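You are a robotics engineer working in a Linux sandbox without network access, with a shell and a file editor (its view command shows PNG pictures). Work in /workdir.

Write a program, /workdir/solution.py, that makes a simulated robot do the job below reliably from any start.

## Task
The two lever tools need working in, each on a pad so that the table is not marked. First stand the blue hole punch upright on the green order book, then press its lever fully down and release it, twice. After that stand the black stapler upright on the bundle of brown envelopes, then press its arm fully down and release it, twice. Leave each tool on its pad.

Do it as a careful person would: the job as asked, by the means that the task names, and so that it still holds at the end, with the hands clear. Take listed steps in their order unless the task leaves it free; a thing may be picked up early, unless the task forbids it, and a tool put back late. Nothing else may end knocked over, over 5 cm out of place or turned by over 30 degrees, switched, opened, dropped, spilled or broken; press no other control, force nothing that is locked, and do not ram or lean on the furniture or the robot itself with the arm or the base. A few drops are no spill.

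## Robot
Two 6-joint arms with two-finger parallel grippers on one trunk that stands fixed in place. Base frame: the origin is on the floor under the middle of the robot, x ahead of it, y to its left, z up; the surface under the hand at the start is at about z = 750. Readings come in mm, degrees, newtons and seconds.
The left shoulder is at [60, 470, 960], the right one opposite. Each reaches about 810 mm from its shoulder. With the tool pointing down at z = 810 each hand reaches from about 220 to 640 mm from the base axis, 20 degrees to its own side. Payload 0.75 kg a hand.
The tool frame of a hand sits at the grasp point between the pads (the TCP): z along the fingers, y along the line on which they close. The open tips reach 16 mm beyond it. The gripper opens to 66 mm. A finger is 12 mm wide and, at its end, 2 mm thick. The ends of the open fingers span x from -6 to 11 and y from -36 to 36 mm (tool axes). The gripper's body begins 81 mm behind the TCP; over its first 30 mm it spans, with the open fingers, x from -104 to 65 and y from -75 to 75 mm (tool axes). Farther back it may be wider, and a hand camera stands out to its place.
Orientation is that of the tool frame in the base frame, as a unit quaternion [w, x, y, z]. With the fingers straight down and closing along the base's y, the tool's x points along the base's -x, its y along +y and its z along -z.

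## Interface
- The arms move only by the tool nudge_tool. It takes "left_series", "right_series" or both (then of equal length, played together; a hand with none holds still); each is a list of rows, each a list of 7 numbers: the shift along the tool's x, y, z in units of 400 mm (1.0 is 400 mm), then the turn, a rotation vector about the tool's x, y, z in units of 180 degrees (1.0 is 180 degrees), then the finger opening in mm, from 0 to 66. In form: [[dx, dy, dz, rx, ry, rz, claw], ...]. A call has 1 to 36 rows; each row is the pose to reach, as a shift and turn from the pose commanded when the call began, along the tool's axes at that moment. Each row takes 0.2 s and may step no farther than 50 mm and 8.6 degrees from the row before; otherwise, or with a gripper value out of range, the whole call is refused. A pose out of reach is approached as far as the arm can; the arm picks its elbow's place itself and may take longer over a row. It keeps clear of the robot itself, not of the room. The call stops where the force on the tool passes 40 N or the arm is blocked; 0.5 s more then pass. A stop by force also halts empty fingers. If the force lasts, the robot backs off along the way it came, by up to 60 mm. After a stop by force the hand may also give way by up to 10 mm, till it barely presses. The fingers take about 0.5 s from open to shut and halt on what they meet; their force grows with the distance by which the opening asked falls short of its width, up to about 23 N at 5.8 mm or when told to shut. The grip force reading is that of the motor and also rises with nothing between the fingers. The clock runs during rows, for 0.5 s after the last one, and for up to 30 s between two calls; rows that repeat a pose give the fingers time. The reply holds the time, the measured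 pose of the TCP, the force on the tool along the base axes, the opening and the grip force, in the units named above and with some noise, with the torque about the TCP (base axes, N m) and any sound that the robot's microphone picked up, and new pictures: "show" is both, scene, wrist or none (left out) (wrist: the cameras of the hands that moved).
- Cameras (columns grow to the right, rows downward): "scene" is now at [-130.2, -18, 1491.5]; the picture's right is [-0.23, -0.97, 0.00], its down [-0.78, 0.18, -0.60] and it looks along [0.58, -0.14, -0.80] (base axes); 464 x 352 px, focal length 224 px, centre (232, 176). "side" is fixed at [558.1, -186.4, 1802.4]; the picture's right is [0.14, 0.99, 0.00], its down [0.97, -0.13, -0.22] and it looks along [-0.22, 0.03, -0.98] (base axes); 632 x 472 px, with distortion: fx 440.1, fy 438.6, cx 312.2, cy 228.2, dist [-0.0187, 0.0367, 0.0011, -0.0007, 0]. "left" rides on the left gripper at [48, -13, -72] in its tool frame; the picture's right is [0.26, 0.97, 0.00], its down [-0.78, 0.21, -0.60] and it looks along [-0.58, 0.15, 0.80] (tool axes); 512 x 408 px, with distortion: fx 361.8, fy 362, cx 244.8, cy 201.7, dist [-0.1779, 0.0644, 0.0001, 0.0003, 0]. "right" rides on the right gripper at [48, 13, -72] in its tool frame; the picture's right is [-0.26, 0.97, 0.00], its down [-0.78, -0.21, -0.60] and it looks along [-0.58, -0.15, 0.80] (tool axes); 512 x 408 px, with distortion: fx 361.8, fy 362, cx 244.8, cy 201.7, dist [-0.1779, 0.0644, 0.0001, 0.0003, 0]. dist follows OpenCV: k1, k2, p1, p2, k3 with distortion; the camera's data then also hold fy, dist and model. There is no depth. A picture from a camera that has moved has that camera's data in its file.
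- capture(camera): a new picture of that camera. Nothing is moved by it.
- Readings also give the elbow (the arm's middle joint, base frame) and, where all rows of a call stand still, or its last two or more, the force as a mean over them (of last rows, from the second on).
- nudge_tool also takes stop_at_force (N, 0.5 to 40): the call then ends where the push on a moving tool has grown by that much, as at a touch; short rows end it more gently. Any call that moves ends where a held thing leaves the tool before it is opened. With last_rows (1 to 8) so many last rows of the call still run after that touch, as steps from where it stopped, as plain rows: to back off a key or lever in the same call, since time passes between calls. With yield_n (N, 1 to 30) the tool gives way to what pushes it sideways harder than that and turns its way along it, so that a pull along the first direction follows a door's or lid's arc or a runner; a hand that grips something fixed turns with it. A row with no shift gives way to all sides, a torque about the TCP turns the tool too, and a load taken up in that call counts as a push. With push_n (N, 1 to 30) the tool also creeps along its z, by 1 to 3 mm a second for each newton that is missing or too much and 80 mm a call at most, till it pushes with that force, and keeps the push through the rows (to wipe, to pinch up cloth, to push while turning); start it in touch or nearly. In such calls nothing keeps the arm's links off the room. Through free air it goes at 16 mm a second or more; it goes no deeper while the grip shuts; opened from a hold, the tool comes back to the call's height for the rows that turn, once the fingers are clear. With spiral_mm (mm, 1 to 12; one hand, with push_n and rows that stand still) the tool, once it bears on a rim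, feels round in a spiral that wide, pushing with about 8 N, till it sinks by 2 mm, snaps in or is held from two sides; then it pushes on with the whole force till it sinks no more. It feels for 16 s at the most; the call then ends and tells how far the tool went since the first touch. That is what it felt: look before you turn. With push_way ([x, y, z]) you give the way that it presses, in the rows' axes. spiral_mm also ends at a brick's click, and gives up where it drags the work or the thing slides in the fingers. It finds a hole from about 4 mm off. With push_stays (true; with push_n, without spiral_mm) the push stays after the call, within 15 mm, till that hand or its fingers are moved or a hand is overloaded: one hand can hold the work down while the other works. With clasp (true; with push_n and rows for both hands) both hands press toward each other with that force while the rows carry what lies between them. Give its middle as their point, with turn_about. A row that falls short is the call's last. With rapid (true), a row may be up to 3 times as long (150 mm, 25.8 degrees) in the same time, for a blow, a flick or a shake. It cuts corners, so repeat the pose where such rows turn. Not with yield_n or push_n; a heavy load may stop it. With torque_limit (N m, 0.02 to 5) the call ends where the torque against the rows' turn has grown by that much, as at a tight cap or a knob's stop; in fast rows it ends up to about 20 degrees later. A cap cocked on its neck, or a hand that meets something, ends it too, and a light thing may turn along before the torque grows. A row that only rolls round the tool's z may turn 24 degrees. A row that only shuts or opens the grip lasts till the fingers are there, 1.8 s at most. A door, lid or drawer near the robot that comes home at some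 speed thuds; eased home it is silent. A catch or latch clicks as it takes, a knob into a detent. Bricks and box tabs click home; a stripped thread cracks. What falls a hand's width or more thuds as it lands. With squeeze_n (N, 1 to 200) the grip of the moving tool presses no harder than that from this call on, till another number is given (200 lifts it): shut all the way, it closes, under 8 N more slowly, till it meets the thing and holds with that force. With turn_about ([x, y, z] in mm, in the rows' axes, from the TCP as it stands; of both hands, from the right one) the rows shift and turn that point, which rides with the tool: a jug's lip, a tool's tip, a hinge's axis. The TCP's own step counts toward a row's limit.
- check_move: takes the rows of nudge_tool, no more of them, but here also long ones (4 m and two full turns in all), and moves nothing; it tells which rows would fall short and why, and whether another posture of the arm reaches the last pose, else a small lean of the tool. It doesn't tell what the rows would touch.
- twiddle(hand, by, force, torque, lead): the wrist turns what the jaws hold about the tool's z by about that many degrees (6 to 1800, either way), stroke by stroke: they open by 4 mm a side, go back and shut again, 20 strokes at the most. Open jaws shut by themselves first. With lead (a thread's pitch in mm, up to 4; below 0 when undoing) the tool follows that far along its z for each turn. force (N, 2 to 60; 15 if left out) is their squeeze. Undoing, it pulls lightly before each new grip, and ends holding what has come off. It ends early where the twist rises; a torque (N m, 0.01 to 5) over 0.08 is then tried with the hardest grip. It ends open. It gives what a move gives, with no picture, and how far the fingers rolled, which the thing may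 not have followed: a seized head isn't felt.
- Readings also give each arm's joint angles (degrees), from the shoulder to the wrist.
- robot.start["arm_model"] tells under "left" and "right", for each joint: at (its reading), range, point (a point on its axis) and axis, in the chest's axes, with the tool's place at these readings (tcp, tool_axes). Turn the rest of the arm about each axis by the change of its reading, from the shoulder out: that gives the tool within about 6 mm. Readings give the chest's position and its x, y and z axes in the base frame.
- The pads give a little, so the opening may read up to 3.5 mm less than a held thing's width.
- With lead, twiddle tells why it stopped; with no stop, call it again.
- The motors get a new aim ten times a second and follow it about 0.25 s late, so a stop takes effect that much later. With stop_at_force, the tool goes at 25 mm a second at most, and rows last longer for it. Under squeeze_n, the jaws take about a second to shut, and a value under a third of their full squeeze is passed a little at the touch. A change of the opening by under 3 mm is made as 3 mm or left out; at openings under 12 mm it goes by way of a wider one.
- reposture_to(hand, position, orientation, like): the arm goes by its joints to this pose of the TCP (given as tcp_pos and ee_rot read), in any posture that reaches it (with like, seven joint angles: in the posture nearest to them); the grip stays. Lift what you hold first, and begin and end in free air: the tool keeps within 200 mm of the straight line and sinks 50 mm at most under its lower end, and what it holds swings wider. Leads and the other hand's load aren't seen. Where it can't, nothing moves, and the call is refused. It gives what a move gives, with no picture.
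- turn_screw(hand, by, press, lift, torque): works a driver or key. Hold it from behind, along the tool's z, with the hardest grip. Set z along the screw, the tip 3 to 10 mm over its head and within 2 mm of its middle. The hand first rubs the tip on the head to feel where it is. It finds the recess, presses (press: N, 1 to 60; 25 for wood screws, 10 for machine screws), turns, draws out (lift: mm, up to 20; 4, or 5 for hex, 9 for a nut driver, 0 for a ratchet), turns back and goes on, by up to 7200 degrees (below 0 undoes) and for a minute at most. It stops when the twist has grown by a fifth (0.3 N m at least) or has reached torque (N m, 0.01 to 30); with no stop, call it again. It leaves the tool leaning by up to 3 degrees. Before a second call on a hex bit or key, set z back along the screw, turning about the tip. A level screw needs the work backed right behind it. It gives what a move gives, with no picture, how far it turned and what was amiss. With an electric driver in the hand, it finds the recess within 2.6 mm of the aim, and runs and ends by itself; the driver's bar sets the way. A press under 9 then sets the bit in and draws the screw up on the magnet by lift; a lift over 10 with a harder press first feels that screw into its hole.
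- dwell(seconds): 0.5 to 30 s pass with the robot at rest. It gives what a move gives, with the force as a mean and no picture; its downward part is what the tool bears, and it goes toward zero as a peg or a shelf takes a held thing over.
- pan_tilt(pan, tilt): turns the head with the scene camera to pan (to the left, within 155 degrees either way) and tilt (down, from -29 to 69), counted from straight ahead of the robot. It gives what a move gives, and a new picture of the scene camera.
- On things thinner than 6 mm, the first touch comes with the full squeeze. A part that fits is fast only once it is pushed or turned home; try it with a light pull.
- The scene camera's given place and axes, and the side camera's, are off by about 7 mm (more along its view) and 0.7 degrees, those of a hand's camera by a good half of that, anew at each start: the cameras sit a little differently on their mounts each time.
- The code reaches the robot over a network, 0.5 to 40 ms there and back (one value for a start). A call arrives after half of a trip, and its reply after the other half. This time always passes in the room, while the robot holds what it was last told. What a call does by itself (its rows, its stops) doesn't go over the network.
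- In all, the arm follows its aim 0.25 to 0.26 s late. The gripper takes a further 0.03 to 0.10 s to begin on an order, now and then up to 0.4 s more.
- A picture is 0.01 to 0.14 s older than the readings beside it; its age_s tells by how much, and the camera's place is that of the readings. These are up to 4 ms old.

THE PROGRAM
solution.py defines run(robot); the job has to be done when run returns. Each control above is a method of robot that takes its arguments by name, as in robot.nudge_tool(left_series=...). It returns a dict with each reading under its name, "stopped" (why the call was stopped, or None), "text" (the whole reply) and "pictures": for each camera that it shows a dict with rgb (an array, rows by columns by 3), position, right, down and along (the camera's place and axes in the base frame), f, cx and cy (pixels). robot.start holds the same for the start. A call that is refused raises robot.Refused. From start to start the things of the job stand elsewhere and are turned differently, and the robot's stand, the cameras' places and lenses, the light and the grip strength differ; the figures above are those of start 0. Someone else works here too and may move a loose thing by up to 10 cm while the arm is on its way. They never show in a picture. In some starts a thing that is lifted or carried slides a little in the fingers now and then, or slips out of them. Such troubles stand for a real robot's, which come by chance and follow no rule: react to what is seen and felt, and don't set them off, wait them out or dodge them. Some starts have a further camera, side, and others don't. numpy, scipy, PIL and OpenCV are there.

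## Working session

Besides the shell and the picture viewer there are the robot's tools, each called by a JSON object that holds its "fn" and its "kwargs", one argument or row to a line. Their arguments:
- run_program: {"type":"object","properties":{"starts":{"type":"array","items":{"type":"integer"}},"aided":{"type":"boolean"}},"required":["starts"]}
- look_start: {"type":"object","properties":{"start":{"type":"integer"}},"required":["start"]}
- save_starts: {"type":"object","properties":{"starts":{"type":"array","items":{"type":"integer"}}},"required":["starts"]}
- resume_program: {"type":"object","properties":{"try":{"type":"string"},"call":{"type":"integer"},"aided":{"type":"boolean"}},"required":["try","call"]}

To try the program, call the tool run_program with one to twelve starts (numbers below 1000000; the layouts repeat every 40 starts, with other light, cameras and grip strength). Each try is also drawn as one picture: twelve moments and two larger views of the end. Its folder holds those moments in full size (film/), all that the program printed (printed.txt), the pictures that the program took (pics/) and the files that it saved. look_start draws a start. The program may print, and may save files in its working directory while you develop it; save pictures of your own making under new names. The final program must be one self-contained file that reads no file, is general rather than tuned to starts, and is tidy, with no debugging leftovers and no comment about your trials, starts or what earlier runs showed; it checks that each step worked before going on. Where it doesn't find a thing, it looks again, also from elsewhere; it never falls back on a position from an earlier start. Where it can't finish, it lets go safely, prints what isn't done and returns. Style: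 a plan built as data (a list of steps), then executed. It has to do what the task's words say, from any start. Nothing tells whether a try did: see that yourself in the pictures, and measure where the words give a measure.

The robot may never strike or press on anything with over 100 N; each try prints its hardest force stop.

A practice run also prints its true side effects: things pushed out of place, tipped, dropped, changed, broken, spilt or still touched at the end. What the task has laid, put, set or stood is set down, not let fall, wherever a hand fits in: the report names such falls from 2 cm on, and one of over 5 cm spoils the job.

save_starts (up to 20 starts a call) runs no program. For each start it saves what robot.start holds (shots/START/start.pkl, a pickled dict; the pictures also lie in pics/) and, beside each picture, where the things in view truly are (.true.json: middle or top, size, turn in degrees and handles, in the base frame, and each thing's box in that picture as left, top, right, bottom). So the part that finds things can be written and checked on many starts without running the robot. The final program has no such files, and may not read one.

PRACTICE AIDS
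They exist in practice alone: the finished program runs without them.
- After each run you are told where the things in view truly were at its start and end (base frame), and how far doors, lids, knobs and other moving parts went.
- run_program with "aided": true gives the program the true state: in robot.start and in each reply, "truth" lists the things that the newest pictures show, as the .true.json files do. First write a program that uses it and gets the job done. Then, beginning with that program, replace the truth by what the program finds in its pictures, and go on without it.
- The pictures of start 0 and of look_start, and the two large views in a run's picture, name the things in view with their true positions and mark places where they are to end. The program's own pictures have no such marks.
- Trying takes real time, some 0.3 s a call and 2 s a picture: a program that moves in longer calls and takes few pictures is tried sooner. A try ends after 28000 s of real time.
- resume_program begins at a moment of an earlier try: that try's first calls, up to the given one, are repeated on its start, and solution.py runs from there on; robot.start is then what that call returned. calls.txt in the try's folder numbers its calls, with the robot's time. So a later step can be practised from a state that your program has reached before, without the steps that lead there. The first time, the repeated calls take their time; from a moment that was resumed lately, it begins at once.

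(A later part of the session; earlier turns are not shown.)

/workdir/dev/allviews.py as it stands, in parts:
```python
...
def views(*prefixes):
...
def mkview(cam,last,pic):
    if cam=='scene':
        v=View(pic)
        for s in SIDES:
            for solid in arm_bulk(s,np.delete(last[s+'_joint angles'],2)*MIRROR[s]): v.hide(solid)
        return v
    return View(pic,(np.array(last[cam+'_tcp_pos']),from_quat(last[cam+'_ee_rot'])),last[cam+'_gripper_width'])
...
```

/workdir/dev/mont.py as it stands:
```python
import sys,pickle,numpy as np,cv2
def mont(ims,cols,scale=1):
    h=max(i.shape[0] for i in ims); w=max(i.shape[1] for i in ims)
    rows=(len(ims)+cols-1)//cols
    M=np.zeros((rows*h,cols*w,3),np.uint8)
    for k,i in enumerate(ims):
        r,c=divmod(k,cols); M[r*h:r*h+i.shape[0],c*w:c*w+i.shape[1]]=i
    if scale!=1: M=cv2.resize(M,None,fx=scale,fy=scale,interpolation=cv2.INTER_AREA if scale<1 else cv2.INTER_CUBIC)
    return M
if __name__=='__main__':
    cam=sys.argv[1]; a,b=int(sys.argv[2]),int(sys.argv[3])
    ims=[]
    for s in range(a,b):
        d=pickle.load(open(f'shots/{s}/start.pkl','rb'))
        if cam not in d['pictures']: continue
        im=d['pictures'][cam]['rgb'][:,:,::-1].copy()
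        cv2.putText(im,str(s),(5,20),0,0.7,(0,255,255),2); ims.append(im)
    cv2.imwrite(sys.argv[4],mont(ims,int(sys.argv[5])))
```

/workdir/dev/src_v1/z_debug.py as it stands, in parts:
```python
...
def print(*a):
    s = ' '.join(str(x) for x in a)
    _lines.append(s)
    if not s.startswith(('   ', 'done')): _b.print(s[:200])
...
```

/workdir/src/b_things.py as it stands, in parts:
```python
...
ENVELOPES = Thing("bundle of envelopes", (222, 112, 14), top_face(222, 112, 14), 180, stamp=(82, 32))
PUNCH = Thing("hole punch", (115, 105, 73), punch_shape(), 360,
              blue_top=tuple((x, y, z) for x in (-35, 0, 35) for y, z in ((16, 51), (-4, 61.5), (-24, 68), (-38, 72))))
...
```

{"fn": "run_program", "kwargs": {
  "starts": [14,15,16,18,19,20,21,22,23,24,25,26],
  "aided": true
}}

```text
start 14: the program ran to its end; ended at 289 s after 242 calls; force stops 0; side effects: none; picture: runs/013_start14/film.png
truly, at the start (base frame, mm): hole punch middle [292.0, -263.0, 769.0], turned -93.0 degrees; order book middle [483.0, -171.0, 756.0], turned 177.0 degrees; hole punch lever middle [282.0, -262.0, 808.0], turned to -0.0 degrees (shut 0.0, open 16.0); stapler middle [324.0, 316.0, 766.0], turned 87.0 degrees; bundle of envelopes middle [501.0, 104.0, 757.0], turned 67.0 degrees; stapler arm middle [324.0, 317.0, 791.0], turned to -0.0 degrees (shut 0.0, open 9.0)
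truly, at the end (base frame, mm): hole punch middle [477.0, -174.0, 782.0], turned -89.0 degrees; order book middle [484.0, -171.0, 756.0], turned 177.0 degrees; hole punch lever middle [467.0, -174.0, 821.0], turned to -0.0 degrees (shut 0.0, open 16.0); stapler middle [500.0, 115.0, 780.0], turned 74.0 degrees; bundle of envelopes middle [502.0, 103.0, 757.0], turned 67.0 degrees; stapler arm middle [500.0, 116.0, 805.0], turned to -0.0 degrees (shut 0.0, open 9.0)
truly, parts that move: hole punch lever turns from 0 (shut) to 16 (open) degrees: -0 at the start, -0 to 16 on the way, -0 at the end; stapler arm turns from 0 (shut) to 9 (open) degrees: -0 at the start, -0 to 9 on the way, -0 at the end

start 15: the program ran to its end; ended at 387 s after 309 calls; force stops 0; side effects: none; picture: runs/013_start15/film.png
truly, at the start (base frame, mm): hole punch middle [349.0, -215.0, 769.0], turned 26.0 degrees; order book middle [610.0, -171.0, 756.0], turned -7.0 degrees; hole punch lever middle [354.0, -224.0, 808.0], turned to -0.0 degrees (shut 0.0, open 16.0); stapler middle [259.0, 155.0, 766.0], turned -83.0 degrees; bundle of envelopes middle [449.0, 131.0, 757.0], turned -5.0 degrees; stapler arm middle [259.0, 154.0, 791.0], turned to -0.0 degrees (shut 0.0, open 9.0)
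truly, at the end (base frame, mm): hole punch middle [608.0, -179.0, 782.0], turned -97.0 degrees; order book middle [611.0, -170.0, 756.0], turned -7.0 degrees; hole punch lever middle [598.0, -178.0, 821.0], turned to -0.0 degrees (shut 0.0, open 16.0); stapler middle [459.0, 126.0, 780.0], turned -4.0 degrees; bundle of envelopes middle [453.0, 128.0, 757.0], turned -5.0 degrees; stapler arm middle [461.0, 126.0, 805.0], turned to -0.0 degrees (shut 0.0, open 9.0)
truly, parts that move: hole punch lever turns from 0 (shut) to 16 (open) degrees: -0 at the start, -0 to 16 on the way, -0 at the end; stapler arm turns from 0 (shut) to 9 (open) degrees: -0 at the start, -0 to 9 on the way, -0 at the end
setback (stand the hole punch on the order book): the hole punch has moved on its pad
setback (press the stapler a second time): the lever of the stapler went 5 mm, not 14

start 16: the program ran to its end; ended at 300 s after 253 calls; force stops 0; side effects: none; picture: runs/013_start16/film.png
truly, at the start (base frame, mm): hole punch middle [359.0, -330.0, 769.0], turned 179.0 degrees; order book middle [508.0, -79.0, 756.0], turned 89.0 degrees; hole punch lever middle [359.0, -320.0, 808.0], turned to -0.0 degrees (shut 0.0, open 16.0); stapler middle [338.0, 96.0, 766.0], turned 158.0 degrees; bundle of envelopes middle [646.0, 101.0, 757.0], turned -12.0 degrees; stapler arm middle [337.0, 97.0, 791.0], turned to -0.0 degrees (shut 0.0, open 9.0)
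truly, at the end (base frame, mm): hole punch middle [520.0, -72.0, 782.0], turned -92.0 degrees; order book middle [509.0, -78.0, 756.0], turned 89.0 degrees; hole punch lever middle [509.0, -72.0, 821.0], turned to -0.0 degrees (shut 0.0, open 16.0); stapler middle [643.0, 105.0, 780.0], turned 167.0 degrees; bundle of envelopes middle [645.0, 101.0, 757.0], turned -12.0 degrees; stapler arm middle [641.0, 106.0, 805.0], turned to -0.0 degrees (shut 0.0, open 9.0)
truly, parts that move: hole punch lever turns from 0 (shut) to 16 (open) degrees: -0 at the start, -0 to 16 on the way, -0 at the end; stapler arm turns from 0 (shut) to 9 (open) degrees: -0 at the start, -0 to 9 on the way, -0 at the end

start 18: the program ran to its end; ended at 331 s after 275 calls; force stops 0; side effects: none; picture: runs/013_start18/film.png
truly, at the start (base frame, mm): hole punch middle [291.0, -138.0, 769.0], turned -119.0 degrees; order book middle [670.0, -214.0, 756.0], turned 83.0 degrees; hole punch lever middle [282.0, -133.0, 808.0], turned to -0.0 degrees (shut 0.0, open 16.0); stapler middle [307.0, 121.0, 766.0], turned -117.0 degrees; bundle of envelopes middle [546.0, 66.0, 757.0], turned 103.0 degrees; stapler arm middle [306.0, 120.0, 791.0], turned to -0.0 degrees (shut 0.0, open 9.0); wave pouch middle [622.0, -431.0, 759.0], its own corners [[505.0, -360.0, 762.0], [509.0, -506.0, 766.0], [552.0, -527.0, 762.0], [806.0, -418.0, 762.0]], 96% lying open
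truly, at the end (base frame, mm): hole punch middle [676.0, -207.0, 782.0], turned -91.0 degrees; order book middle [671.0, -213.0, 756.0], turned 83.0 degrees; hole punch lever middle [666.0, -206.0, 821.0], turned to -0.0 degrees (shut 0.0, open 16.0); stapler middle [550.0, 68.0, 780.0], turned -77.0 degrees; bundle of envelopes middle [548.0, 64.0, 757.0], turned 103.0 degrees; stapler arm middle [550.0, 66.0, 805.0], turned to -0.0 degrees (shut 0.0, open 9.0)
truly, parts that move: hole punch lever turns from 0 (shut) to 16 (open) degrees: -0 at the start, -0 to 16 on the way, -0 at the end; stapler arm turns from 0 (shut) to 9 (open) degrees: -0 at the start, -0 to 9 on the way, -0 at the end

start 19: the program ran to its end; ended at 467 s after 354 calls; force stops 0; side effects: none; picture: runs/013_start19/film.png
truly, at the start (base frame, mm): hole punch middle [287.0, -74.0, 769.0], turned 97.0 degrees; order book middle [515.0, -97.0, 756.0], turned -97.0 degrees; hole punch lever middle [297.0, -73.0, 808.0], turned to -0.0 degrees (shut 0.0, open 16.0); stapler middle [265.0, 246.0, 766.0], turned 106.0 degrees; bundle of envelopes middle [499.0, 136.0, 757.0], turned 143.0 degrees; stapler arm middle [265.0, 247.0, 791.0], turned to -0.0 degrees (shut 0.0, open 9.0)
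truly, at the end (base frame, mm): hole punch middle [504.0, -97.0, 782.0], turned -180.0 degrees; order book middle [515.0, -97.0, 756.0], turned -97.0 degrees; hole punch lever middle [504.0, -87.0, 821.0], turned to -0.0 degrees (shut 0.0, open 16.0); stapler middle [500.0, 127.0, 780.0], turned 140.0 degrees; bundle of envelopes middle [499.0, 136.0, 757.0], turned 143.0 degrees; stapler arm middle [498.0, 128.0, 805.0], turned to -0.0 degrees (shut 0.0, open 9.0)
truly, parts that move: hole punch lever turns from 0 (shut) to 16 (open) degrees: -0 at the start, -0 to 16 on the way, -0 at the end; stapler arm turns from 0 (shut) to 9 (open) degrees: -0 at the start, -0 to 9 on the way, -0 at the end
setback (stand the stapler on the envelopes): the bundle of envelopes isn't where it was
setback (stand the stapler on the envelopes): the bundle of envelopes isn't where it was
setback (stand the stapler on the envelopes): the bundle of envelopes isn't where it was

start 20: the program ran to its end; ended at 344 s after 273 calls; force stops 0; side effects: none; picture: runs/013_start20/film.png
truly, at the start (base frame, mm): hole punch middle [315.0, -343.0, 769.0], turned 62.0 degrees; order book middle [620.0, -271.0, 756.0], turned -97.0 degrees; hole punch lever middle [324.0, -348.0, 808.0], turned to -0.0 degrees (shut 0.0, open 16.0); stapler middle [316.0, 202.0, 766.0], turned 114.0 degrees; bundle of envelopes middle [557.0, 26.0, 757.0], turned 146.0 degrees; stapler arm middle [315.0, 203.0, 791.0], turned to -0.0 degrees (shut 0.0, open 9.0)
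truly, at the end (base frame, mm): hole punch middle [616.0, -277.0, 782.0], turned -98.0 degrees; order book middle [621.0, -271.0, 756.0], turned -97.0 degrees; hole punch lever middle [606.0, -276.0, 821.0], turned to -0.0 degrees (shut 0.0, open 16.0); stapler middle [551.0, 34.0, 780.0], turned 139.0 degrees; bundle of envelopes middle [558.0, 25.0, 757.0], turned 146.0 degrees; stapler arm middle [549.0, 35.0, 805.0], turned to -0.0 degrees (shut 0.0, open 9.0)
truly, parts that move: hole punch lever turns from 0 (shut) to 16 (open) degrees: -0 at the start, -0 to 16 on the way, -0 at the end; stapler arm turns from 0 (shut) to 9 (open) degrees: -0 at the start, -0 to 9 on the way, -0 at the end

start 21: the program ran to its end; ended at 265 s after 221 calls; force stops 0; side effects: none; picture: runs/013_start21/film.png
truly, at the start (base frame, mm): hole punch middle [319.0, -198.0, 769.0], turned -173.0 degrees; order book middle [571.0, -242.0, 756.0], turned 161.0 degrees; hole punch lever middle [318.0, -188.0, 808.0], turned to -0.0 degrees (shut 0.0, open 16.0); stapler middle [406.0, 134.0, 766.0], turned 29.0 degrees; bundle of envelopes middle [633.0, 72.0, 757.0], turned -171.0 degrees; stapler arm middle [407.0, 135.0, 791.0], turned to -0.0 degrees (shut 0.0, open 9.0)
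truly, at the end (base frame, mm): hole punch middle [588.0, -237.0, 782.0], turned -109.0 degrees; order book middle [572.0, -242.0, 756.0], turned 161.0 degrees; hole punch lever middle [579.0, -233.0, 821.0], turned to -0.0 degrees (shut 0.0, open 16.0); stapler middle [626.0, 72.0, 780.0], turned -5.0 degrees; bundle of envelopes middle [636.0, 70.0, 757.0], turned -171.0 degrees; stapler arm middle [627.0, 72.0, 805.0], turned to -0.0 degrees (shut 0.0, open 9.0)
truly, parts that move: hole punch lever turns from 0 (shut) to 16 (open) degrees: -0 at the start, -0 to 16 on the way, -0 at the end; stapler arm turns from 0 (shut) to 9 (open) degrees: -0 at the start, -0 to 9 on the way, -0 at the end

start 22: the program ran to its end; ended at 276 s after 222 calls; force stops 0; side effects: none; picture: runs/013_start22/film.png
truly, at the start (base frame, mm): hole punch middle [343.0, -227.0, 769.0], turned -6.0 degrees; order book middle [646.0, -198.0, 756.0], turned -106.0 degrees; hole punch lever middle [342.0, -237.0, 808.0], turned to -0.0 degrees (shut 0.0, open 16.0); stapler middle [368.0, 90.0, 766.0], turned -28.0 degrees; bundle of envelopes middle [592.0, 62.0, 757.0], turned 118.0 degrees; stapler arm middle [369.0, 89.0, 791.0], turned to -0.0 degrees (shut 0.0, open 9.0)
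truly, at the end (base frame, mm): hole punch middle [658.0, -198.0, 782.0], turned -104.0 degrees; order book middle [648.0, -197.0, 756.0], turned -106.0 degrees; hole punch lever middle [648.0, -195.0, 821.0], turned to -0.0 degrees (shut 0.0, open 16.0); stapler middle [588.0, 66.0, 780.0], turned -52.0 degrees; bundle of envelopes middle [593.0, 61.0, 757.0], turned 118.0 degrees; stapler arm middle [589.0, 65.0, 805.0], turned to -0.0 degrees (shut 0.0, open 9.0)
truly, parts that move: hole punch lever turns from 0 (shut) to 16 (open) degrees: -0 at the start, -0 to 16 on the way, -0 at the end; stapler arm turns from 0 (shut) to 9 (open) degrees: -0 at the start, -0 to 9 on the way, -0 at the end

start 23: the program ran to its end; ended at 323 s after 274 calls; force stops 0; side effects: none; picture: runs/013_start23/film.png
truly, at the start (base frame, mm): hole punch middle [306.0, -248.0, 769.0], turned 162.0 degrees; order book middle [539.0, -294.0, 756.0], turned -93.0 degrees; hole punch lever middle [309.0, -238.0, 808.0], turned to -0.0 degrees (shut 0.0, open 16.0); stapler middle [290.0, -74.0, 766.0], turned -125.0 degrees; bundle of envelopes middle [549.0, -17.0, 757.0], turned -19.0 degrees; stapler arm middle [289.0, -75.0, 791.0], turned to -0.0 degrees (shut 0.0, open 9.0)
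truly, at the end (base frame, mm): hole punch middle [547.0, -291.0, 782.0], turned -92.0 degrees; order book middle [540.0, -294.0, 756.0], turned -93.0 degrees; hole punch lever middle [537.0, -291.0, 821.0], turned to -0.0 degrees (shut 0.0, open 16.0); stapler middle [564.0, -49.0, 780.0], turned -34.0 degrees; bundle of envelopes middle [549.0, -19.0, 757.0], turned -19.0 degrees; stapler arm middle [565.0, -49.0, 805.0], turned to -0.0 degrees (shut 0.0, open 9.0)
truly, parts that move: hole punch lever turns from 0 (shut) to 16 (open) degrees: -0 at the start, -0 to 16 on the way, -0 at the end; stapler arm turns from 0 (shut) to 9 (open) degrees: -0 at the start, -0 to 9 on the way, -0 at the end

start 24: the program ran to its end; ended at 330 s after 271 calls; force stops 0; side effects: none; picture: runs/013_start24/film.png
truly, at the start (base frame, mm): hole punch middle [308.0, -268.0, 769.0], turned -120.0 degrees; order book middle [643.0, -97.0, 756.0], turned 3.0 degrees; hole punch lever middle [299.0, -263.0, 808.0], turned to -0.0 degrees (shut 0.0, open 16.0); stapler middle [447.0, 262.0, 766.0], turned 171.0 degrees; bundle of envelopes middle [574.0, 113.0, 757.0], turned -176.0 degrees; stapler arm middle [446.0, 262.0, 791.0], turned to -0.0 degrees (shut 0.0, open 9.0); wave pouch middle [622.0, -331.0, 759.0], its own corners [[505.0, -260.0, 762.0], [509.0, -406.0, 766.0], [552.0, -427.0, 762.0], [806.0, -318.0, 762.0]], 96% lying open
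truly, at the end (base frame, mm): hole punch middle [645.0, -88.0, 782.0], turned -83.0 degrees; order book middle [643.0, -97.0, 756.0], turned 3.0 degrees; hole punch lever middle [635.0, -90.0, 821.0], turned to -0.0 degrees (shut 0.0, open 16.0); stapler middle [569.0, 120.0, 780.0], turned -174.0 degrees; bundle of envelopes middle [573.0, 113.0, 757.0], turned -176.0 degrees; stapler arm middle [567.0, 119.0, 805.0], turned to -0.0 degrees (shut 0.0, open 9.0)
truly, parts that move: hole punch lever turns from 0 (shut) to 16 (open) degrees: -0 at the start, -0 to 16 on the way, -0 at the end; stapler arm turns from 0 (shut) to 9 (open) degrees: -0 at the start, -0 to 9 on the way, -0 at the end

start 25: the program ran to its end; ended at 295 s after 247 calls; force stops 0; side effects: none; picture: runs/013_start25/film.png
truly, at the start (base frame, mm): hole punch middle [336.0, -272.0, 769.0], turned 120.0 degrees; order book middle [618.0, -155.0, 756.0], turned 77.0 degrees; hole punch lever middle [345.0, -267.0, 808.0], turned to -0.0 degrees (shut 0.0, open 16.0); stapler middle [325.0, 258.0, 766.0], turned -69.0 degrees; bundle of envelopes middle [540.0, 106.0, 757.0], turned -73.0 degrees; stapler arm middle [326.0, 257.0, 791.0], turned to -0.0 degrees (shut 0.0, open 9.0); wave pouch middle [622.0, -381.0, 759.0], its own corners [[505.0, -310.0, 762.0], [509.0, -456.0, 766.0], [552.0, -477.0, 762.0], [806.0, -368.0, 762.0]], 96% lying open
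truly, at the end (base frame, mm): hole punch middle [622.0, -150.0, 782.0], turned -97.0 degrees; order book middle [619.0, -155.0, 756.0], turned 77.0 degrees; hole punch lever middle [611.0, -149.0, 821.0], turned to -0.0 degrees (shut 0.0, open 16.0); stapler middle [551.0, 79.0, 780.0], turned -66.0 degrees; bundle of envelopes middle [542.0, 104.0, 757.0], turned -73.0 degrees; stapler arm middle [552.0, 77.0, 805.0], turned to -0.0 degrees (shut 0.0, open 9.0)
truly, parts that move: hole punch lever turns from 0 (shut) to 16 (open) degrees: -0 at the start, -0 to 16 on the way, -0 at the end; stapler arm turns from 0 (shut) to 9 (open) degrees: -0 at the start, -0 to 9 on the way, -0 at the end

start 26: the program ran to its end; ended at 351 s after 282 calls; force stops 0; side effects: none; picture: runs/013_start26/film.png
truly, at the start (base frame, mm): hole punch middle [308.0, -174.0, 769.0], turned 113.0 degrees; order book middle [518.0, -189.0, 756.0], turned -93.0 degrees; hole punch lever middle [317.0, -170.0, 808.0], turned to -0.0 degrees (shut 0.0, open 16.0); stapler middle [279.0, 75.0, 766.0], turned 107.0 degrees; bundle of envelopes middle [408.0, 95.0, 757.0], turned 97.0 degrees; stapler arm middle [279.0, 76.0, 791.0], turned to -0.0 degrees (shut 0.0, open 9.0); wave pouch middle [622.0, -431.0, 759.0], its own corners [[505.0, -360.0, 762.0], [509.0, -506.0, 766.0], [552.0, -527.0, 762.0], [806.0, -418.0, 762.0]], 96% lying open; owl pouch middle [676.0, -614.0, 759.0], its own corners [[564.0, -532.0, 762.0], [559.0, -678.0, 766.0], [598.0, -703.0, 761.0], [864.0, -619.0, 762.0]], 98% lying open
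truly, at the end (base frame, mm): hole punch middle [519.0, -183.0, 782.0], turned -89.0 degrees; order book middle [519.0, -189.0, 756.0], turned -93.0 degrees; hole punch lever middle [508.0, -184.0, 821.0], turned to -0.0 degrees (shut 0.0, open 16.0); stapler middle [414.0, 96.0, 780.0], turned 97.0 degrees; bundle of envelopes middle [409.0, 94.0, 757.0], turned 97.0 degrees; stapler arm middle [413.0, 98.0, 805.0], turned to -0.0 degrees (shut 0.0, open 9.0)
truly, parts that move: hole punch lever turns from 0 (shut) to 16 (open) degrees: -0 at the start, -0 to 16 on the way, -0 at the end; stapler arm turns from 0 (shut) to 9 (open) degrees: -0 at the start, -0 to 9 on the way, -0 at the end
setback (press the hole punch a first time): the hole punch has moved on its pad
```

```bash
cd /workdir/dev; python summ.py 013; cat summ.py brief.sh; grep -n -E "pressed|press " ../runs/013_start15/debug.txt | tail -60
```

```text
013_14 c Gr64 [m-6 31,-15] ? ? Gr17 [m19 -3,-7] P17/-19/18/27 P20/-19/18/28 | c Gl65 [m22 -2,13] P14/-10/13/24 P14/-10/13/24 cpu 29
013_15 ? ? Gr24 [m-11 31,-7] !!the hole punch has mov!! [m-8 27,-8] ? c Gr17 [m20 -6,-10] P19/-20/19/28 P19/-20/19/27 | c Gl90 [m32 4,-2] P7/-13/15/23 P5/-14/14/23 !!the lever of the stapl!! [m29 7,-3] P10/-13/14/23 cpu 48
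013_16 c Gr24 [m17 6,2] P15/-14/19/28 P17/-14/19/27 | c Gl90 c Gl40 [m30 -1,4] P16/-15/12/21 P19/-17/12/13 cpu 24
013_18 c Gr64 [m-11 9,21] ? ? Gr17 [m14 7,1] P20/-11/19/27 P17/-10/19/27 | ? ? Gl55 [m29 3,8] P14/-11/13/23 P11/-11/13/23 cpu 31
013_19 ? ? Gl24 [m20 -9,0] P18/-18/19/20 P18/-18/19/19 | !!the bundle of envelope!! !!the bundle of envelope!! !!the bundle of envelope!! c Gl75 [m19 1,-18] P11/-11/13/23 P11/-11/14/24 [m29 2,-7] cpu 76
013_20 ? ? Gr33 [m9 28,-12] c Gr17 [m14 2,-5] P20/-19/18/29 P15/-19/19/30 | c c Gl47 [m26 -9,4] P13/-12/13/23 P12/-12/12/21 cpu 31
013_21 c Gr44 [m8 20,4] P20/-18/20/30 P18/-17/20/28 | ? ? Gl32 [m20 -13,0] P15/-10/13/14 P13/-10/13/21 cpu 24
013_22 ? ? Gr17 [m16 13,-2] P18/-17/20/28 P19/-17/18/27 | c Gl55 [m24 -4,3] P14/-12/13/23 P13/-12/12/19 cpu 26
013_23 c Gr54 [m16 15,3] P21/-19/18/29 P21/-19/18/29 | ? ? Gl43 [m-2 34,-18] ? ? Gl32 [m3 -16,-14] P14/-12/13/15 P14/-12/13/17 cpu 23
013_24 c Gr64 [m-11 36,11] ? ? Gr24 [m18 4,7] P21/-18/18/21 P17/-17/19/25 | c Gl47 [m30 -4,3] P15/-11/13/20 P16/-10/13/19 cpu 27
013_25 ? ? Gr54 [m12 9,2] P20/-17/19/27 P19/-17/19/26 | ? c Gl65 [m22 4,1] P12/-14/13/25 P15/-14/13/24 cpu 26
013_26 c Gr54 [m-8 6,20] c Gr33 [m-3 7,22] c Gr17 [m11 7,5] !!the hole punch has mov!! [m12 7,6] P20/-18/21/31 P21/-18/20/30 | c Gl90 [m27 9,5] P10/-13/12/23 P7/-12/13/23 cpu 36
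import sys,glob,re
for d in sorted(sum([glob.glob(f'/workdir/runs/{a}*') for a in sys.argv[1:]],[]),key=lambda d:(d.split('_')[0],int(d.split('start')[1]))):
    out=[]
    for l in open(d+'/debug.txt'):
        w=l.split(); n=re.findall(r'-?\d+\.?\d*',l)
        if l.startswith('   plan'): plan=f'{w[1][0]}{w[3]}'
        if l.startswith('   close '): out.append('c' if float(w[-2])>.55*min(max(float(w[-1]),.25),.6) else '?')
        if l.startswith('   closed'): out.append(f'G{plan}')
        if l.startswith('   inspect'): out.append(f'[m{n[6]} {float(n[7]):.0f},{float(n[8]):.0f}]')
        if l.startswith('   pressed'): out.append(f'P{float(w[1]):.0f}/{float(w[2]):.0f}/{float(w[3]):.0f}/{w[5] if len(w)>5 else ""}')
        if l.startswith('setback'): out.append('!!'+l.split('): ',1)[1][:22].strip()+'!!')
        if l.startswith('not done') or l.startswith('CRASH'): out.append('FAILED')
        if l.startswith('done: press') and 'punch a second' in l: out.append('|')
        if l.startswith('cpu'): out.append(l.strip())
    print(d.split('/')[-1].replace('start',''),' '.join(out))
# usage: brief.sh runprefix start [maxlines]
grep -v -E '^      (down|creep|press)|^   (carried|lifted)' /workdir/runs/$1_start$2/debug.txt | sed -E 's/^   //; s/ \| (orde|bund) [^|]*//g; s/ +/ /g; s/\. / /g; s/\.\]/]/g; s/\[0\.[0-9]+, [^]]*\]//; s/PIC call/P/' | cut -c1-150 | sed -n "${3:-1},${4:-200}p"
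148:      press [ -3.5   0.5 -13.7] [2.5 1.4 8.3] 12.2 5.5 14
149:      press [ -3.4   0.6 -13.8] [ 3.7  1.5 11.2] 13.2 7.4 13
150:      press [ -3.9   1.1 -15.1] [ 4.   2.4 12.9] 15.3 8.6 15
151:      press [ -4.5   1.  -16.9] [ 4.4  2.5 14.1] 15.1 9.4 15
153:      press [ -5.3   1.4 -19.4] [ 4.6  3.1 14.6] 16.3 9.7 17
154:      press [ -5.1   1.5 -19.7] [ 5.9  3.2 17.3] 18.6 11.5 19
155:      press [ -5.    1.7 -19.7] [ 6.8  3.8 20.3] 20.9 13.5 22
156:      press [ -4.9   1.9 -19.8] [ 7.7  4.4 23.2] 23.1 15.4 24
157:      press [ -4.4   2.  -19.8] [ 9.   5.  26.2] 25.3 17.4 26
158:      press [ -4.3   2.2 -19.9] [ 9.9  5.6 29.1] 26.2 19.4 27
159:   pressed 18.9 -19.9 19.4 26.2 27
160:done: press the hole punch a second time
207:      press [0.1 1.6 9.9] [ 0.1  1.6 -1.1] 5.0 -1.1 6
208:      press [0.2 1.7 6.9] [ 0.2  1.7 -1.1] 4.9 -1.1 6
209:      press [0.6 1.5 2.6] [ 0.6  1.5 -2.4] 4.5 -2.3 5
210:      press [-0.2  1.8  0.8] [-0.2  1.8 -1.2] 6.1 -1.2 7
211:      press [-0.1  1.8 -0.7] [-0.1  1.8  0.3] 7.1 0.3 8
212:      press [-0.8  2.  -4. ] [-0.8  1.9  0. ] 6.6 0.0 11
213:      press [-0.3  1.7 -6.2] [-0.3  1.7  0.8] 7.5 0.8 9
214:      press [-0.1  1.5 -7.7] [0.1 1.3 2.3] 9.0 2.2 9
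215:      press [-0.4  1.6 -9.7] [0.6 1.  3.3] 9.1 3.2 9
217:      press [ -0.7   1.5 -12.4] [1.1 0.6 3.6] 9.9 3.5 10
218:      press [ -0.5   1.  -13. ] [ 2.1 -0.   6. ] 15.4 5.8 17
219:      press [ -0.2   0.6 -13.1] [ 3.2 -1.   8.9] 19.2 8.7 20
220:      press [  0.1   0.4 -13. ] [ 4.2 -1.9 12. ] 19.9 11.7 21
221:      press [  0.3   0.2 -13. ] [ 5.1 -2.8 15. ] 22.2 14.6 23
222:   pressed 6.8 -13.0 14.6 22.2 23
223:done: press the stapler a first time
226:      press [ 0.7  1.6 10.3] [ 0.7  1.6 -0.7] 5.2 -0.7 5
227:      press [0.7 1.7 6.6] [ 0.7  1.7 -1.4] 4.5 -1.4 5
228:      press [1.1 2.5 3.5] [ 1.1  2.5 -1.5] 4.5 -1.5 5
229:      press [0.8 2.8 0.9] [ 0.8  2.8 -1.1] 5.9 -1.1 6
230:      press [ 0.9  2.6 -0.5] [0.9 2.6 0.5] 7.1 0.5 8
231:      press [ 0.4  2.6 -3.3] [0.5 2.5 0.7] 7.8 0.7 8
232:      press [ 0.4  2.5 -6. ] [0.6 2.3 1. ] 9.1 1.0 9
233:      press [ 0.3  2.4 -8.4] [0.5 2.2 1.6] 8.9 1.6 9
234:      press [ 0.8  2.1 -9.8] [1.2 1.7 3.2] 9.8 3.1 10
236:      press [  0.1   1.9 -12.7] [1.3 1.1 3.3] 9.6 3.2 10
237:      press [  0.4   1.7 -13.3] [2.4 0.8 5.7] 15.6 5.5 18
238:      press [  0.6   1.4 -13.3] [ 3.4 -0.   8.7] 18.0 8.4 20
239:      press [  0.8   1.2 -13.4] [ 4.3 -0.9 11.6] 20.2 11.2 22
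240:      press [  0.9   1.  -13.6] [ 5.1 -1.8 14.4] 21.6 14.0 23
241:   pressed 5.2 -13.6 14.0 21.6 23
242:setback (press the stapler a second time): the lever of the stapler went 5 mm, not 14
253:      press [-0.   2.1  9.5] [-0.   2.1 -1.5] 4.8 -1.4 5
254:      press [0.4 2.  6.7] [ 0.4  2.  -1.3] 4.9 -1.2 6
255:      press [0.3 1.9 4.4] [ 0.3  1.9 -0.6] 5.9 -0.6 7
256:      press [0.3 1.9 1.2] [ 0.3  1.9 -0.8] 6.1 -0.8 7
257:      press [ 0.4  1.7 -1.1] [ 0.4  1.7 -0.1] 6.6 -0.1 7
258:      press [ 0.4  1.6 -2.9] [0.4 1.6 1.1] 6.9 1.0 7
259:      press [-0.1  1.5 -4.8] [0.1 1.2 2.2] 8.1 2.1 9
260:      press [-0.6  1.7 -7.7] [0.4 1.1 2.3] 9.1 2.2 10
261:      press [ -1.5   1.9 -10. ] [0.4 1.2 3. ] 8.7 2.9 10
263:      press [ -1.9   2.  -12.1] [0.8 1.1 3.9] 9.3 3.7 10
264:      press [ -1.9   1.6 -12.8] [1.6 0.5 6.2] 12.2 5.9 12
265:      press [ -1.6   1.3 -13. ] [ 2.7 -0.4  9. ] 17.5 8.6 19
266:      press [ -1.4   1.1 -13. ] [ 3.6 -1.2 12. ] 19.3 11.4 21
267:      press [ -1.2   0.7 -13.1] [ 4.5 -2.2 14.9] 22.2 14.2 23
268:   pressed 10.2 -13.1 14.2 22.2 23
269:done: press the stapler a second time
```

```bash
cd /workdir/dev; sh brief.sh 013 19 | cut -c1-220 | tail -70
```

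```text
P 197 264.7 ['scene'] hole 504,-97,782 -180 t0| stap 265,246,766 106 t0
survey bundle of envelopes [ 808 -588 -1 750] 0.19 1.0
P 204 ['left'] hole 504,-97,782 -180 t0| stap 265,246,766 106 t0
survey bundle of envelopes [798 186 166 750] 0.13 0.26
P 207 ['left'] hole 504,-97,782 -180 t0| stap 265,246,766 106 t0
survey bundle of envelopes [483 209 59 750] 0.29 0.55
P 210 ['left'] hole 504,-97,782 -180 t0| stap 265,246,766 106 t0
survey bundle of envelopes [860 413 5 750] 0.02 0.11
P 213 ['left'] hole 504,-97,782 -180 t0| stap 265,246,766 106 t0
survey bundle of envelopes [422 173 147 750] 0.29 0.57
P 219 ['right'] hole 504,-97,782 -180 t0| stap 265,246,766 106 t0
survey bundle of envelopes [ 875 -152 98 750] 0.19 0.46
P 222 ['right'] hole 504,-97,782 -180 t0| stap 265,246,766 106 t0
survey bundle of envelopes [ 551 156 -176 750] 0.35 0.61
P 228 ['left'] hole 504,-97,782 -180 t0| stap 265,246,766 106 t0
look left bundle of envelopes [503 112 147 750] 0.21  0.41
look left bundle of envelopes [498 136 148 750] 0.39  0.42
P 231 ['left'] hole 504,-97,782 -180 t0| stap 265,246,766 106 t0
look left stapler [261 253 112 750] 0.79  0.93
plan left 180 75 0 [498 136 148 764] -0.4 [-43 8 143 -23 16 46] [-38 37 80 2 48 -8] z [20 26 40 40 40 40 40]
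P 237 ['left'] hole 504,-97,782 -180 t0| stap 265,246,766 106 t0
close 42 [-4 10 2] 0.75 0.58
closed 31.9 [ 1.3 -1 0.7]
P 250 328.4 ['scene'] hole 504,-97,782 -180 t0| stap 339,209,807 118 t10
pad [-15 4 -4 0] 0.48 0.48 0.62
P 252 333.0 ['scene'] hole 504,-97,782 -180 t0| stap 500,129,808 144 t11
pad [-13 4 -4 0] 0.55 0.55 0.68
set [498.1 137.7 803.1] [2.3 0.5 6.1] 8.6 31.9
P 270 ['left'] hole 504,-97,782 -180 t0| stap 498,128,780 140 t0
look left stapler [507 128 145 764] 0.51  1.0
inspect [506 146 148 750] 0.66 0.69 margin 19 off [ 1 -18 -3 14]
done: stand the stapler on the envelopes
P 273 ['left'] hole 504,-97,782 -180 t0| stap 498,128,780 140 t0
look left stapler [486 140 145 764] 0.68  0.74
!! call 287 nudge_tool 368.5 ['heard: thud'] 
pressed 10.7 -10.7 12.6 20.1 23
done: press the stapler a first time
P 295 ['left'] hole 504,-97,782 -180 t0| stap 499,127,780 140 t0
look left stapler [494 136 146 764] 0.67  0.91
!! call 309 nudge_tool 391.4 ['heard: thud'] 
pressed 11.3 -11.3 13.9 20.5 24
done: press the stapler a second time
P 318 402.9 ['scene'] hole 504,-97,782 -180 t0| stap 500,127,780 140 t0
survey hole punch [ 515 -94 -176 750] 0.77 1.0
survey stapler [501 136 140 750] 0.74 1.0
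survey order book [505 -90 84 750] 0.72 0.86
survey bundle of envelopes [ 807 -587 -1 750] 0.16 1.0
P 321 414.1 ['scene'] hole 504,-97,782 -180 t0| stap 500,127,780 140 t0
survey bundle of envelopes [396 203 142 750] 0.13 1.0
P 322 417.1 ['scene'] hole 504,-97,782 -180 t0| stap 500,127,780 140 t0
survey bundle of envelopes [ 808 -582 -1 750] 0.19 1.0
P 323 419.5 ['scene'] hole 504,-97,782 -180 t0| stap 500,127,780 140 t0
survey bundle of envelopes [ 809 -588 -1 750] 0.19 1.0
P 331 ['left'] hole 504,-97,782 -180 t0| stap 500,127,780 140 t0
survey bundle of envelopes [860 121 128 750] 0.05 0.32
P 334 ['left'] hole 504,-97,782 -180 t0| stap 500,127,780 140 t0
survey bundle of envelopes [483 207 59 750] 0.27 0.55
P 337 ['left'] hole 504,-97,782 -180 t0| stap 500,127,780 140 t0
survey bundle of envelopes [786 406 4 750] 0.0 0.34
P 340 ['left'] hole 504,-97,782 -180 t0| stap 500,127,780 140 t0
survey bundle of envelopes [420 105 58 750] 0.27 0.41
P 346 ['right'] hole 504,-97,782 -180 t0| stap 500,127,780 140 t0
survey bundle of envelopes [ 867 -154 98 750] 0.19 0.45
P 349 ['right'] hole 504,-97,782 -180 t0| stap 500,127,780 140 t0
survey bundle of envelopes [ 559 166 -176 750] 0.35 0.63
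P 352 ['right'] hole 504,-97,782 -180 t0| stap 500,127,780 140 t0
look right stapler [494 140 144 764] 0.75  1.0
inspect [492 147 148 750] 0.61 0.72 margin 29 off [ 2 -7 -3 14]
done: see that each tool is left on its pad
cpu 76
```

```bash
cd /workdir/dev; cat allviews.py; cat tv.py; sh brief.sh 013 19 | cut -c1-160 | head -30; ls ../runs/013_start19/pics | head -50
```

```text
from tv import *
def views(*prefixes):
  for d in sorted(sum([glob.glob(f'../runs/{a}*') for a in prefixes],[])):
    L=pickle.load(open(d+'/log.pkl','rb')); last=None
    for i,(n,kw,r) in enumerate(L):
        if isinstance(r,str): continue
        if 'clock' in r: last=r
        if i and r.get('pictures') and r.get('truth'):
            cam=list(r['pictures'])[0]; T={t['name']:t for t in r['truth']}
            yield d[8:],i,cam,last,r['pictures'][cam],T
def mkview(cam,last,pic):
    if cam=='scene':
        v=View(pic)
        for s in SIDES:
            for solid in arm_bulk(s,np.delete(last[s+'_joint angles'],2)*MIRROR[s]): v.hide(solid)
        return v
    return View(pic,(np.array(last[cam+'_tcp_pos']),from_quat(last[cam+'_ee_rot'])),last[cam+'_gripper_width'])
ZC={PUNCH:19,STAPLER:16,BOOK:6,ENVELOPES:7}
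def truepose(T,th):
    t=T[th.name]; z=t['centre'][2]-ZC[th]
    return np.array([*t['centre'][:2],t['yaw'],750. if z<756 else 750.+(13 if th is PUNCH else 14)])
import sys,pickle,glob,time,json; sys.path.insert(0,'/workdir/dev')
from core import *
from mont import mont
from kin import from_quat
np.set_printoptions(suppress=True,linewidth=200,precision=1)
BY={t.name:t for t in THINGS}
def tpose(t): return np.array([*t['centre'][:2],t['yaw'],t['foot_top_z'][0] if 'foot_top_z' in t else 750.])
def surveys():
    for f in sorted(glob.glob('/workdir/runs/006_*/log.pkl')):
        L=dict(pickle.load(open(f,'rb'))); T={t['name']:t for t in L['top']['truth']}; T.update({t['name']:t for t in L['survey']['truth']})
        yield f.split('/')[3][9:],View(L['survey']['pictures']['scene']),T
def items(name,old=True):
    for f in sorted(glob.glob('/workdir/runs/006_*/log.pkl'))+(['/workdir/runs/003_start2/log.pkl'] if old else []):
        last=None
        for tag,r in pickle.load(open(f,'rb')):
            if 'clock' in r: last=r
            if tag.startswith(name) and 'taken' in r:
                side=list(r['pictures'])[0]; T={t['name']:t for t in r['truth']}; t=T.get(name) or r['all'][name]
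                v=View(r['pictures'][side],(np.array(last[side+'_tcp_pos']),from_quat(last[side+'_ee_rot']))); v.hand=True
                yield f.split('/')[3][9:],side,v,np.array([*t['centre'][:2],t['yaw'],750.])
def draw(v,items,k=2,crop=200,img=None,text=None):
    src=(255*(v.rgb[...,::-1]/255)**.75) if img is None else np.repeat(img[...,None]*255,3,2)
    im=cv2.resize((src*(.6+.4*v.clear[...,None])).astype(np.uint8),None,fx=k,fy=k,interpolation=cv2.INTER_CUBIC); U=[]
    for thing,pose,d in items:
        X,n=outline(v,thing,pose,d); uv=(v.project(placed(X,pose),d)+.5)*k-.5; U.append(uv)
        for u in np.clip(uv,-1e4,1e4): cv2.circle(im,(int(round(u[0])),int(round(u[1]))),1,(255,0,255),-1)
    if crop:
        U=np.clip(np.vstack(U),0,im.shape[1::-1]); c=(U.min(0)+U.max(0))/2; h=int((U.max(0)-U.min(0)).max()/2+25); im=cv2.getRectSubPix(im,(2*h,2*h),(float(c[0]),float(c[1])))
        im=cv2.resize(im,(crop,crop),interpolation=cv2.INTER_AREA)
    im=im[::-1,::-1].copy() if v.doubt[3]>.02 else im
    if text: cv2.putText(im,text,(3,14),0,.45,(0,255,255),1)
    return im
def err(s,pose,th): return np.r_[s.pose[:2]-pose[:2],wrap(s.pose[2]-pose[2],th.symmetry)]
if __name__=='__main__':
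    C=lattice((300,520,740),(-440,-220,0,220,440),(750,))
    for s,v,T in surveys():
        out=''
        for th in THINGS:
            t0=time.time(); S=search(v,th,C,112); pose=tpose(T[th.name])
            far=[x.match for x in S if math.dist(x.pose[:2],S[0].pose[:2])>50]; oth=[x.match for x in S if math.dist(x.pose[:2],S[0].pose[:2])<50 and abs(wrap(x.pose[2]-S[0].pose[2],th.symmetry))>30]
            out+=f" | {str(err(S[0],pose,th).round()):17s} {S[0].match:.2f} o{max(oth+[0]):.2f} f{max(far+[0]):.2f}"
        print(s,out,f'{time.time()-t0:.1f}')
P 5 8.0 ['scene'] hole 287,-74,769 97 t0| stap 265,246,766 106 t0
survey hole punch [280 -71 99 750] 0.8 0.89
survey stapler [255 252 106 750] 0.77 0.9
survey order book [504 -90 84 750] 0.78 1.0
survey bundle of envelopes [483 139 143 750] 0.63 1.0
done: find the tools and the pads
P 10 ['left'] hole 287,-74,769 97 t0| stap 265,246,766 106 t0
look left order book [524 -84 90 750] 0.89  0.73
P 14 ['left'] hole 287,-74,769 97 t0| stap 265,246,766 106 t0
look left hole punch [305 -84 101 750] 0.67  0.89
plan left 131 24 -81 [524 -84 180 763] 2.8 [ -45 58 67 107 -71 -140] [-51 49 80 -3 -21 -78] z [13 13 22 29 29 29 29]
P 23 ['left'] hole 287,-74,769 97 t0| stap 265,246,766 106 t0
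close 42 [ 5 -23 7] 0.11 0.73
P 29 ['left'] hole 287,-74,769 97 t0| stap 265,246,766 106 t0
look left order book [524 -83 89 750] 0.86  0.63
P 33 ['left'] hole 287,-74,769 97 t0| stap 265,246,766 106 t0
look left hole punch [307 -95 13 750] 0.42  0.79
look left hole punch [307 -95 13 750] 0.42  0.79
plan right 90 17 90 [524 -83 359 763] 0.5 [ 28 38 121 97 69 -69] [ 19 51 83 93 65 -42] z [13 28 29 29 29 29]
P 40 ['right'] hole 287,-74,769 97 t0| stap 265,246,766 106 t0
look right order book [509 -88 87 750] 0.8  0.62
P 43 ['right'] hole 287,-74,769 97 t0| stap 265,246,766 106 t0
look right hole punch [278 -66 101 750] 0.7  0.75
plan left 131 24 -81 [509 -88 177 763] 2.8 [ -45 53 78 104 -69 -134] [-51 48 82 2 -22 -82] z [13 13 19 29 29 29 29]
P 49 ['left'] hole 287,-74,769 97 t0| stap 265,246,766 106 t0
look left order book [532 -87 88 750] 0.88  0.61
P 53 ['left'] hole 287,-74,769 97 t0| stap 265,246,766 106 t0
look left hole punch [291 -88 103 750] 0.42  0.94
look left hole punch [291 -88 103 750] 0.42  0.94
plan left 131 24 -81 [532 -87 178 763] 2.1 [ -46 56 71 104 -68 -138] [-50 50 77 3 -20 -83] z [13 13 19 29 29 29 29]
000_left.json
000_left.png
000_right.json
000_right.png
000_scene.json
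000_scene.png
000_side.json
000_side.png
006_scene.json
006_scene.png
012_left.json
012_left.png
017_left.json
017_left.png
028_left.json
028_left.png
035_left.json
035_left.png
040_left.json
040_left.png
049_right.json
049_right.png
052_right.json
052_right.png
060_left.json
060_left.png
065_left.json
065_left.png
073_left.json
073_left.png
089_scene.json
089_scene.png
091_scene.json
091_scene.png
115_left.json
115_left.png
118_left.json
118_left.png
157_left.json
157_left.png
193_left.json
193_left.png
196_left.json
196_left.png
200_scene.json
200_scene.png
204_left.json
204_left.png
208_left.json
208_left.png
```

```bash
cd /workdir/dev; sh brief.sh 013 19 | cut -c1-160 | sed -n 30,100p; cat mont.py; cat > /tmp/v19.py <<'E'
import sys; sys.path.insert(0,'/workdir/dev')
from allviews import *
ims=[]
for d,i,cam,last,pic,T in views('013_start19'):
    if i in (5,318,149,150,151,152,153,154,155,156,157,186,187,188,189,190,191,192,193,194,195,196,33,53):
        print(i,cam)
        v=mkview(cam,last,pic)
        a=(255*(v.rgb[...,::-1]/255)**.75).astype(np.uint8); e=np.repeat((v.evidence[ENVELOPES if i not in(33,53) else PUNCH]*255).astype(np.uint8)[...,None],3,2)
        ims+= [cv2.resize(a,(400,320)),cv2.resize(e,(400,320))]
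rows=[np.hstack(ims[k:k+4]+[np.zeros_like(ims[0])]*(4-len(ims[k:k+4]))) for k in range(0,len(ims),4)]
cv2.imwrite('/tmp/a.png',np.vstack(rows))
E
python /tmp/v19.py
```

```text
plan left 131 24 -81 [532 -87 178 763] 2.1 [ -46 56 71 104 -68 -138] [-50 50 77 3 -20 -83] z [13 13 19 29 29 29 29]
P 60 ['left'] hole 287,-74,769 97 t0| stap 265,246,766 106 t0
close 42 [-11 -14 2] 0.09 0.67
closed 20.5 [ 2.6 -2.4 2.5]
P 73 105.9 ['scene'] hole 308,-70,792 112 t9| stap 265,246,766 106 t0
pad [-33 -1 -5 0] 0.58 0.58 0.36
P 75 111.5 ['scene'] hole 505,-95,819 -179 t3| stap 265,246,766 106 t0
pad [-32 -0 -4 0] 0.61 0.61 0.47
set [508.9 -65.4 823.1] [ 0.1 -2.4 8 ] 8.2 8.1
P 96 ['left'] hole 504,-98,782 -180 t0| stap 265,246,766 106 t0
look left hole punch [ 520 -91 -176 763] 0.74  0.78
inspect [529 -92 87 750] 0.92 0.69 margin 20 off [ -9 0 -264 13]
done: stand the hole punch on the order book
P 99 ['left'] hole 504,-98,782 -180 t0| stap 265,246,766 106 t0
look left hole punch [ 529 -78 -176 763] 0.73  0.83
!! call 123 nudge_tool 161.6 ['heard: thud'] 
pressed 18.0 -17.7 18.9 18.7 20
done: press the hole punch a first time
P 133 ['left'] hole 504,-98,782 -180 t0| stap 265,246,766 106 t0
look left hole punch [ 528 -79 -175 763] 0.75  0.79
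!! call 158 nudge_tool 198.1 ['heard: thud'] 
pressed 17.6 -18.0 18.7 18.5 19
done: press the hole punch a second time
P 166 ['left'] hole 504,-97,782 -180 t0| stap 265,246,766 106 t0
look left bundle of envelopes [527 110 148 750] 0.19  1.0
look left bundle of envelopes [527 110 148 750] 0.19  1.0
P 169 ['left'] hole 504,-97,782 -180 t0| stap 265,246,766 106 t0
look left bundle of envelopes [496 117 147 750] 0.15  0.85
look left bundle of envelopes [496 117 147 750] 0.15  0.85
setback (stand the stapler on the envelopes): the bundle of envelopes isn't where it was
P 172 216.0 ['scene'] hole 504,-97,782 -180 t0| stap 265,246,766 106 t0
survey hole punch [ 511 -93 -177 750] 0.74 1.0
survey stapler [256 253 106 750] 0.76 0.9
survey order book [506 -91 84 750] 0.73 0.88
survey bundle of envelopes [484 139 144 750] 0.62 1.0
P 176 ['left'] hole 504,-97,782 -180 t0| stap 265,246,766 106 t0
look left bundle of envelopes [526 110 148 750] 0.19  1.0
look left bundle of envelopes [526 110 148 750] 0.19  1.0
P 179 ['left'] hole 504,-97,782 -180 t0| stap 265,246,766 106 t0
look left bundle of envelopes [496 117 147 750] 0.15  0.85
look left bundle of envelopes [496 117 147 750] 0.15  0.85
setback (stand the stapler on the envelopes): the bundle of envelopes isn't where it was
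P 182 233.4 ['scene'] hole 504,-97,782 -180 t0| stap 265,246,766 106 t0
survey hole punch [ 511 -94 -177 750] 0.74 1.0
survey stapler [256 253 106 750] 0.77 0.9
survey order book [506 -90 84 750] 0.73 0.88
survey bundle of envelopes [484 139 144 750] 0.62 1.0
P 186 ['left'] hole 504,-97,782 -180 t0| stap 265,246,766 106 t0
look left bundle of envelopes [522 113 148 750] 0.19  1.0
look left bundle of envelopes [522 113 148 750] 0.19  1.0
P 189 ['left'] hole 504,-97,782 -180 t0| stap 265,246,766 106 t0
look left bundle of envelopes [496 117 147 750] 0.16  0.85
look left bundle of envelopes [496 117 147 750] 0.16  0.85
setback (stand the stapler on the envelopes): the bundle of envelopes isn't where it was
P 192 250.4 ['scene'] hole 504,-97,782 -180 t0| stap 265,246,766 106 t0
survey hole punch [ 511 -94 -177 750] 0.75 1.0
survey stapler [256 253 106 750] 0.77 0.9
survey order book [506 -90 84 750] 0.73 0.88
survey bundle of envelopes [ 808 -586 -1 750] 0.18 1.0
P 195 260.1 ['scene'] hole 504,-97,782 -180 t0| stap 265,246,766 106 t0
survey bundle of envelopes [416 189 142 750] 0.1 1.0
P 196 262.5 ['scene'] hole 504,-97,782 -180 t0| stap 265,246,766 106 t0
survey bundle of envelopes [ 808 -582 -2 750] 0.18 1.0
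P 197 264.7 ['scene'] hole 504,-97,782 -180 t0| stap 265,246,766 106 t0
survey bundle of envelopes [ 808 -588 -1 750] 0.19 1.0
P 204 ['left'] hole 504,-97,782 -180 t0| stap 265,246,766 106 t0
survey bundle of envelopes [798 186 166 750] 0.13 0.26
P 207 ['left'] hole 504,-97,782 -180 t0| stap 265,246,766 106 t0
survey bundle of envelopes [483 209 59 750] 0.29 0.55
P 210 ['left'] hole 504,-97,782 -180 t0| stap 265,246,766 106 t0
survey bundle of envelopes [860 413 5 750] 0.02 0.11
import sys,pickle,numpy as np,cv2
def mont(ims,cols,scale=1):
    h=max(i.shape[0] for i in ims); w=max(i.shape[1] for i in ims)
    rows=(len(ims)+cols-1)//cols
    M=np.zeros((rows*h,cols*w,3),np.uint8)
    for k,i in enumerate(ims):
        r,c=divmod(k,cols); M[r*h:r*h+i.shape[0],c*w:c*w+i.shape[1]]=i
    if scale!=1: M=cv2.resize(M,None,fx=scale,fy=scale,interpolation=cv2.INTER_AREA if scale<1 else cv2.INTER_CUBIC)
    return M
if __name__=='__main__':
    cam=sys.argv[1]; a,b=int(sys.argv[2]),int(sys.argv[3])
    ims=[]
    for s in range(a,b):
        d=pickle.load(open(f'shots/{s}/start.pkl','rb'))
        if cam not in d['pictures']: continue
        im=d['pictures'][cam]['rgb'][:,:,::-1].copy()
        cv2.putText(im,str(s),(5,20),0,0.7,(0,255,255),2); ims.append(im)
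    cv2.imwrite(sys.argv[4],mont(ims,int(sys.argv[5])))
5 scene
33 left
53 left
186 left
189 left
192 scene
195 scene
196 scene
318 scene
```

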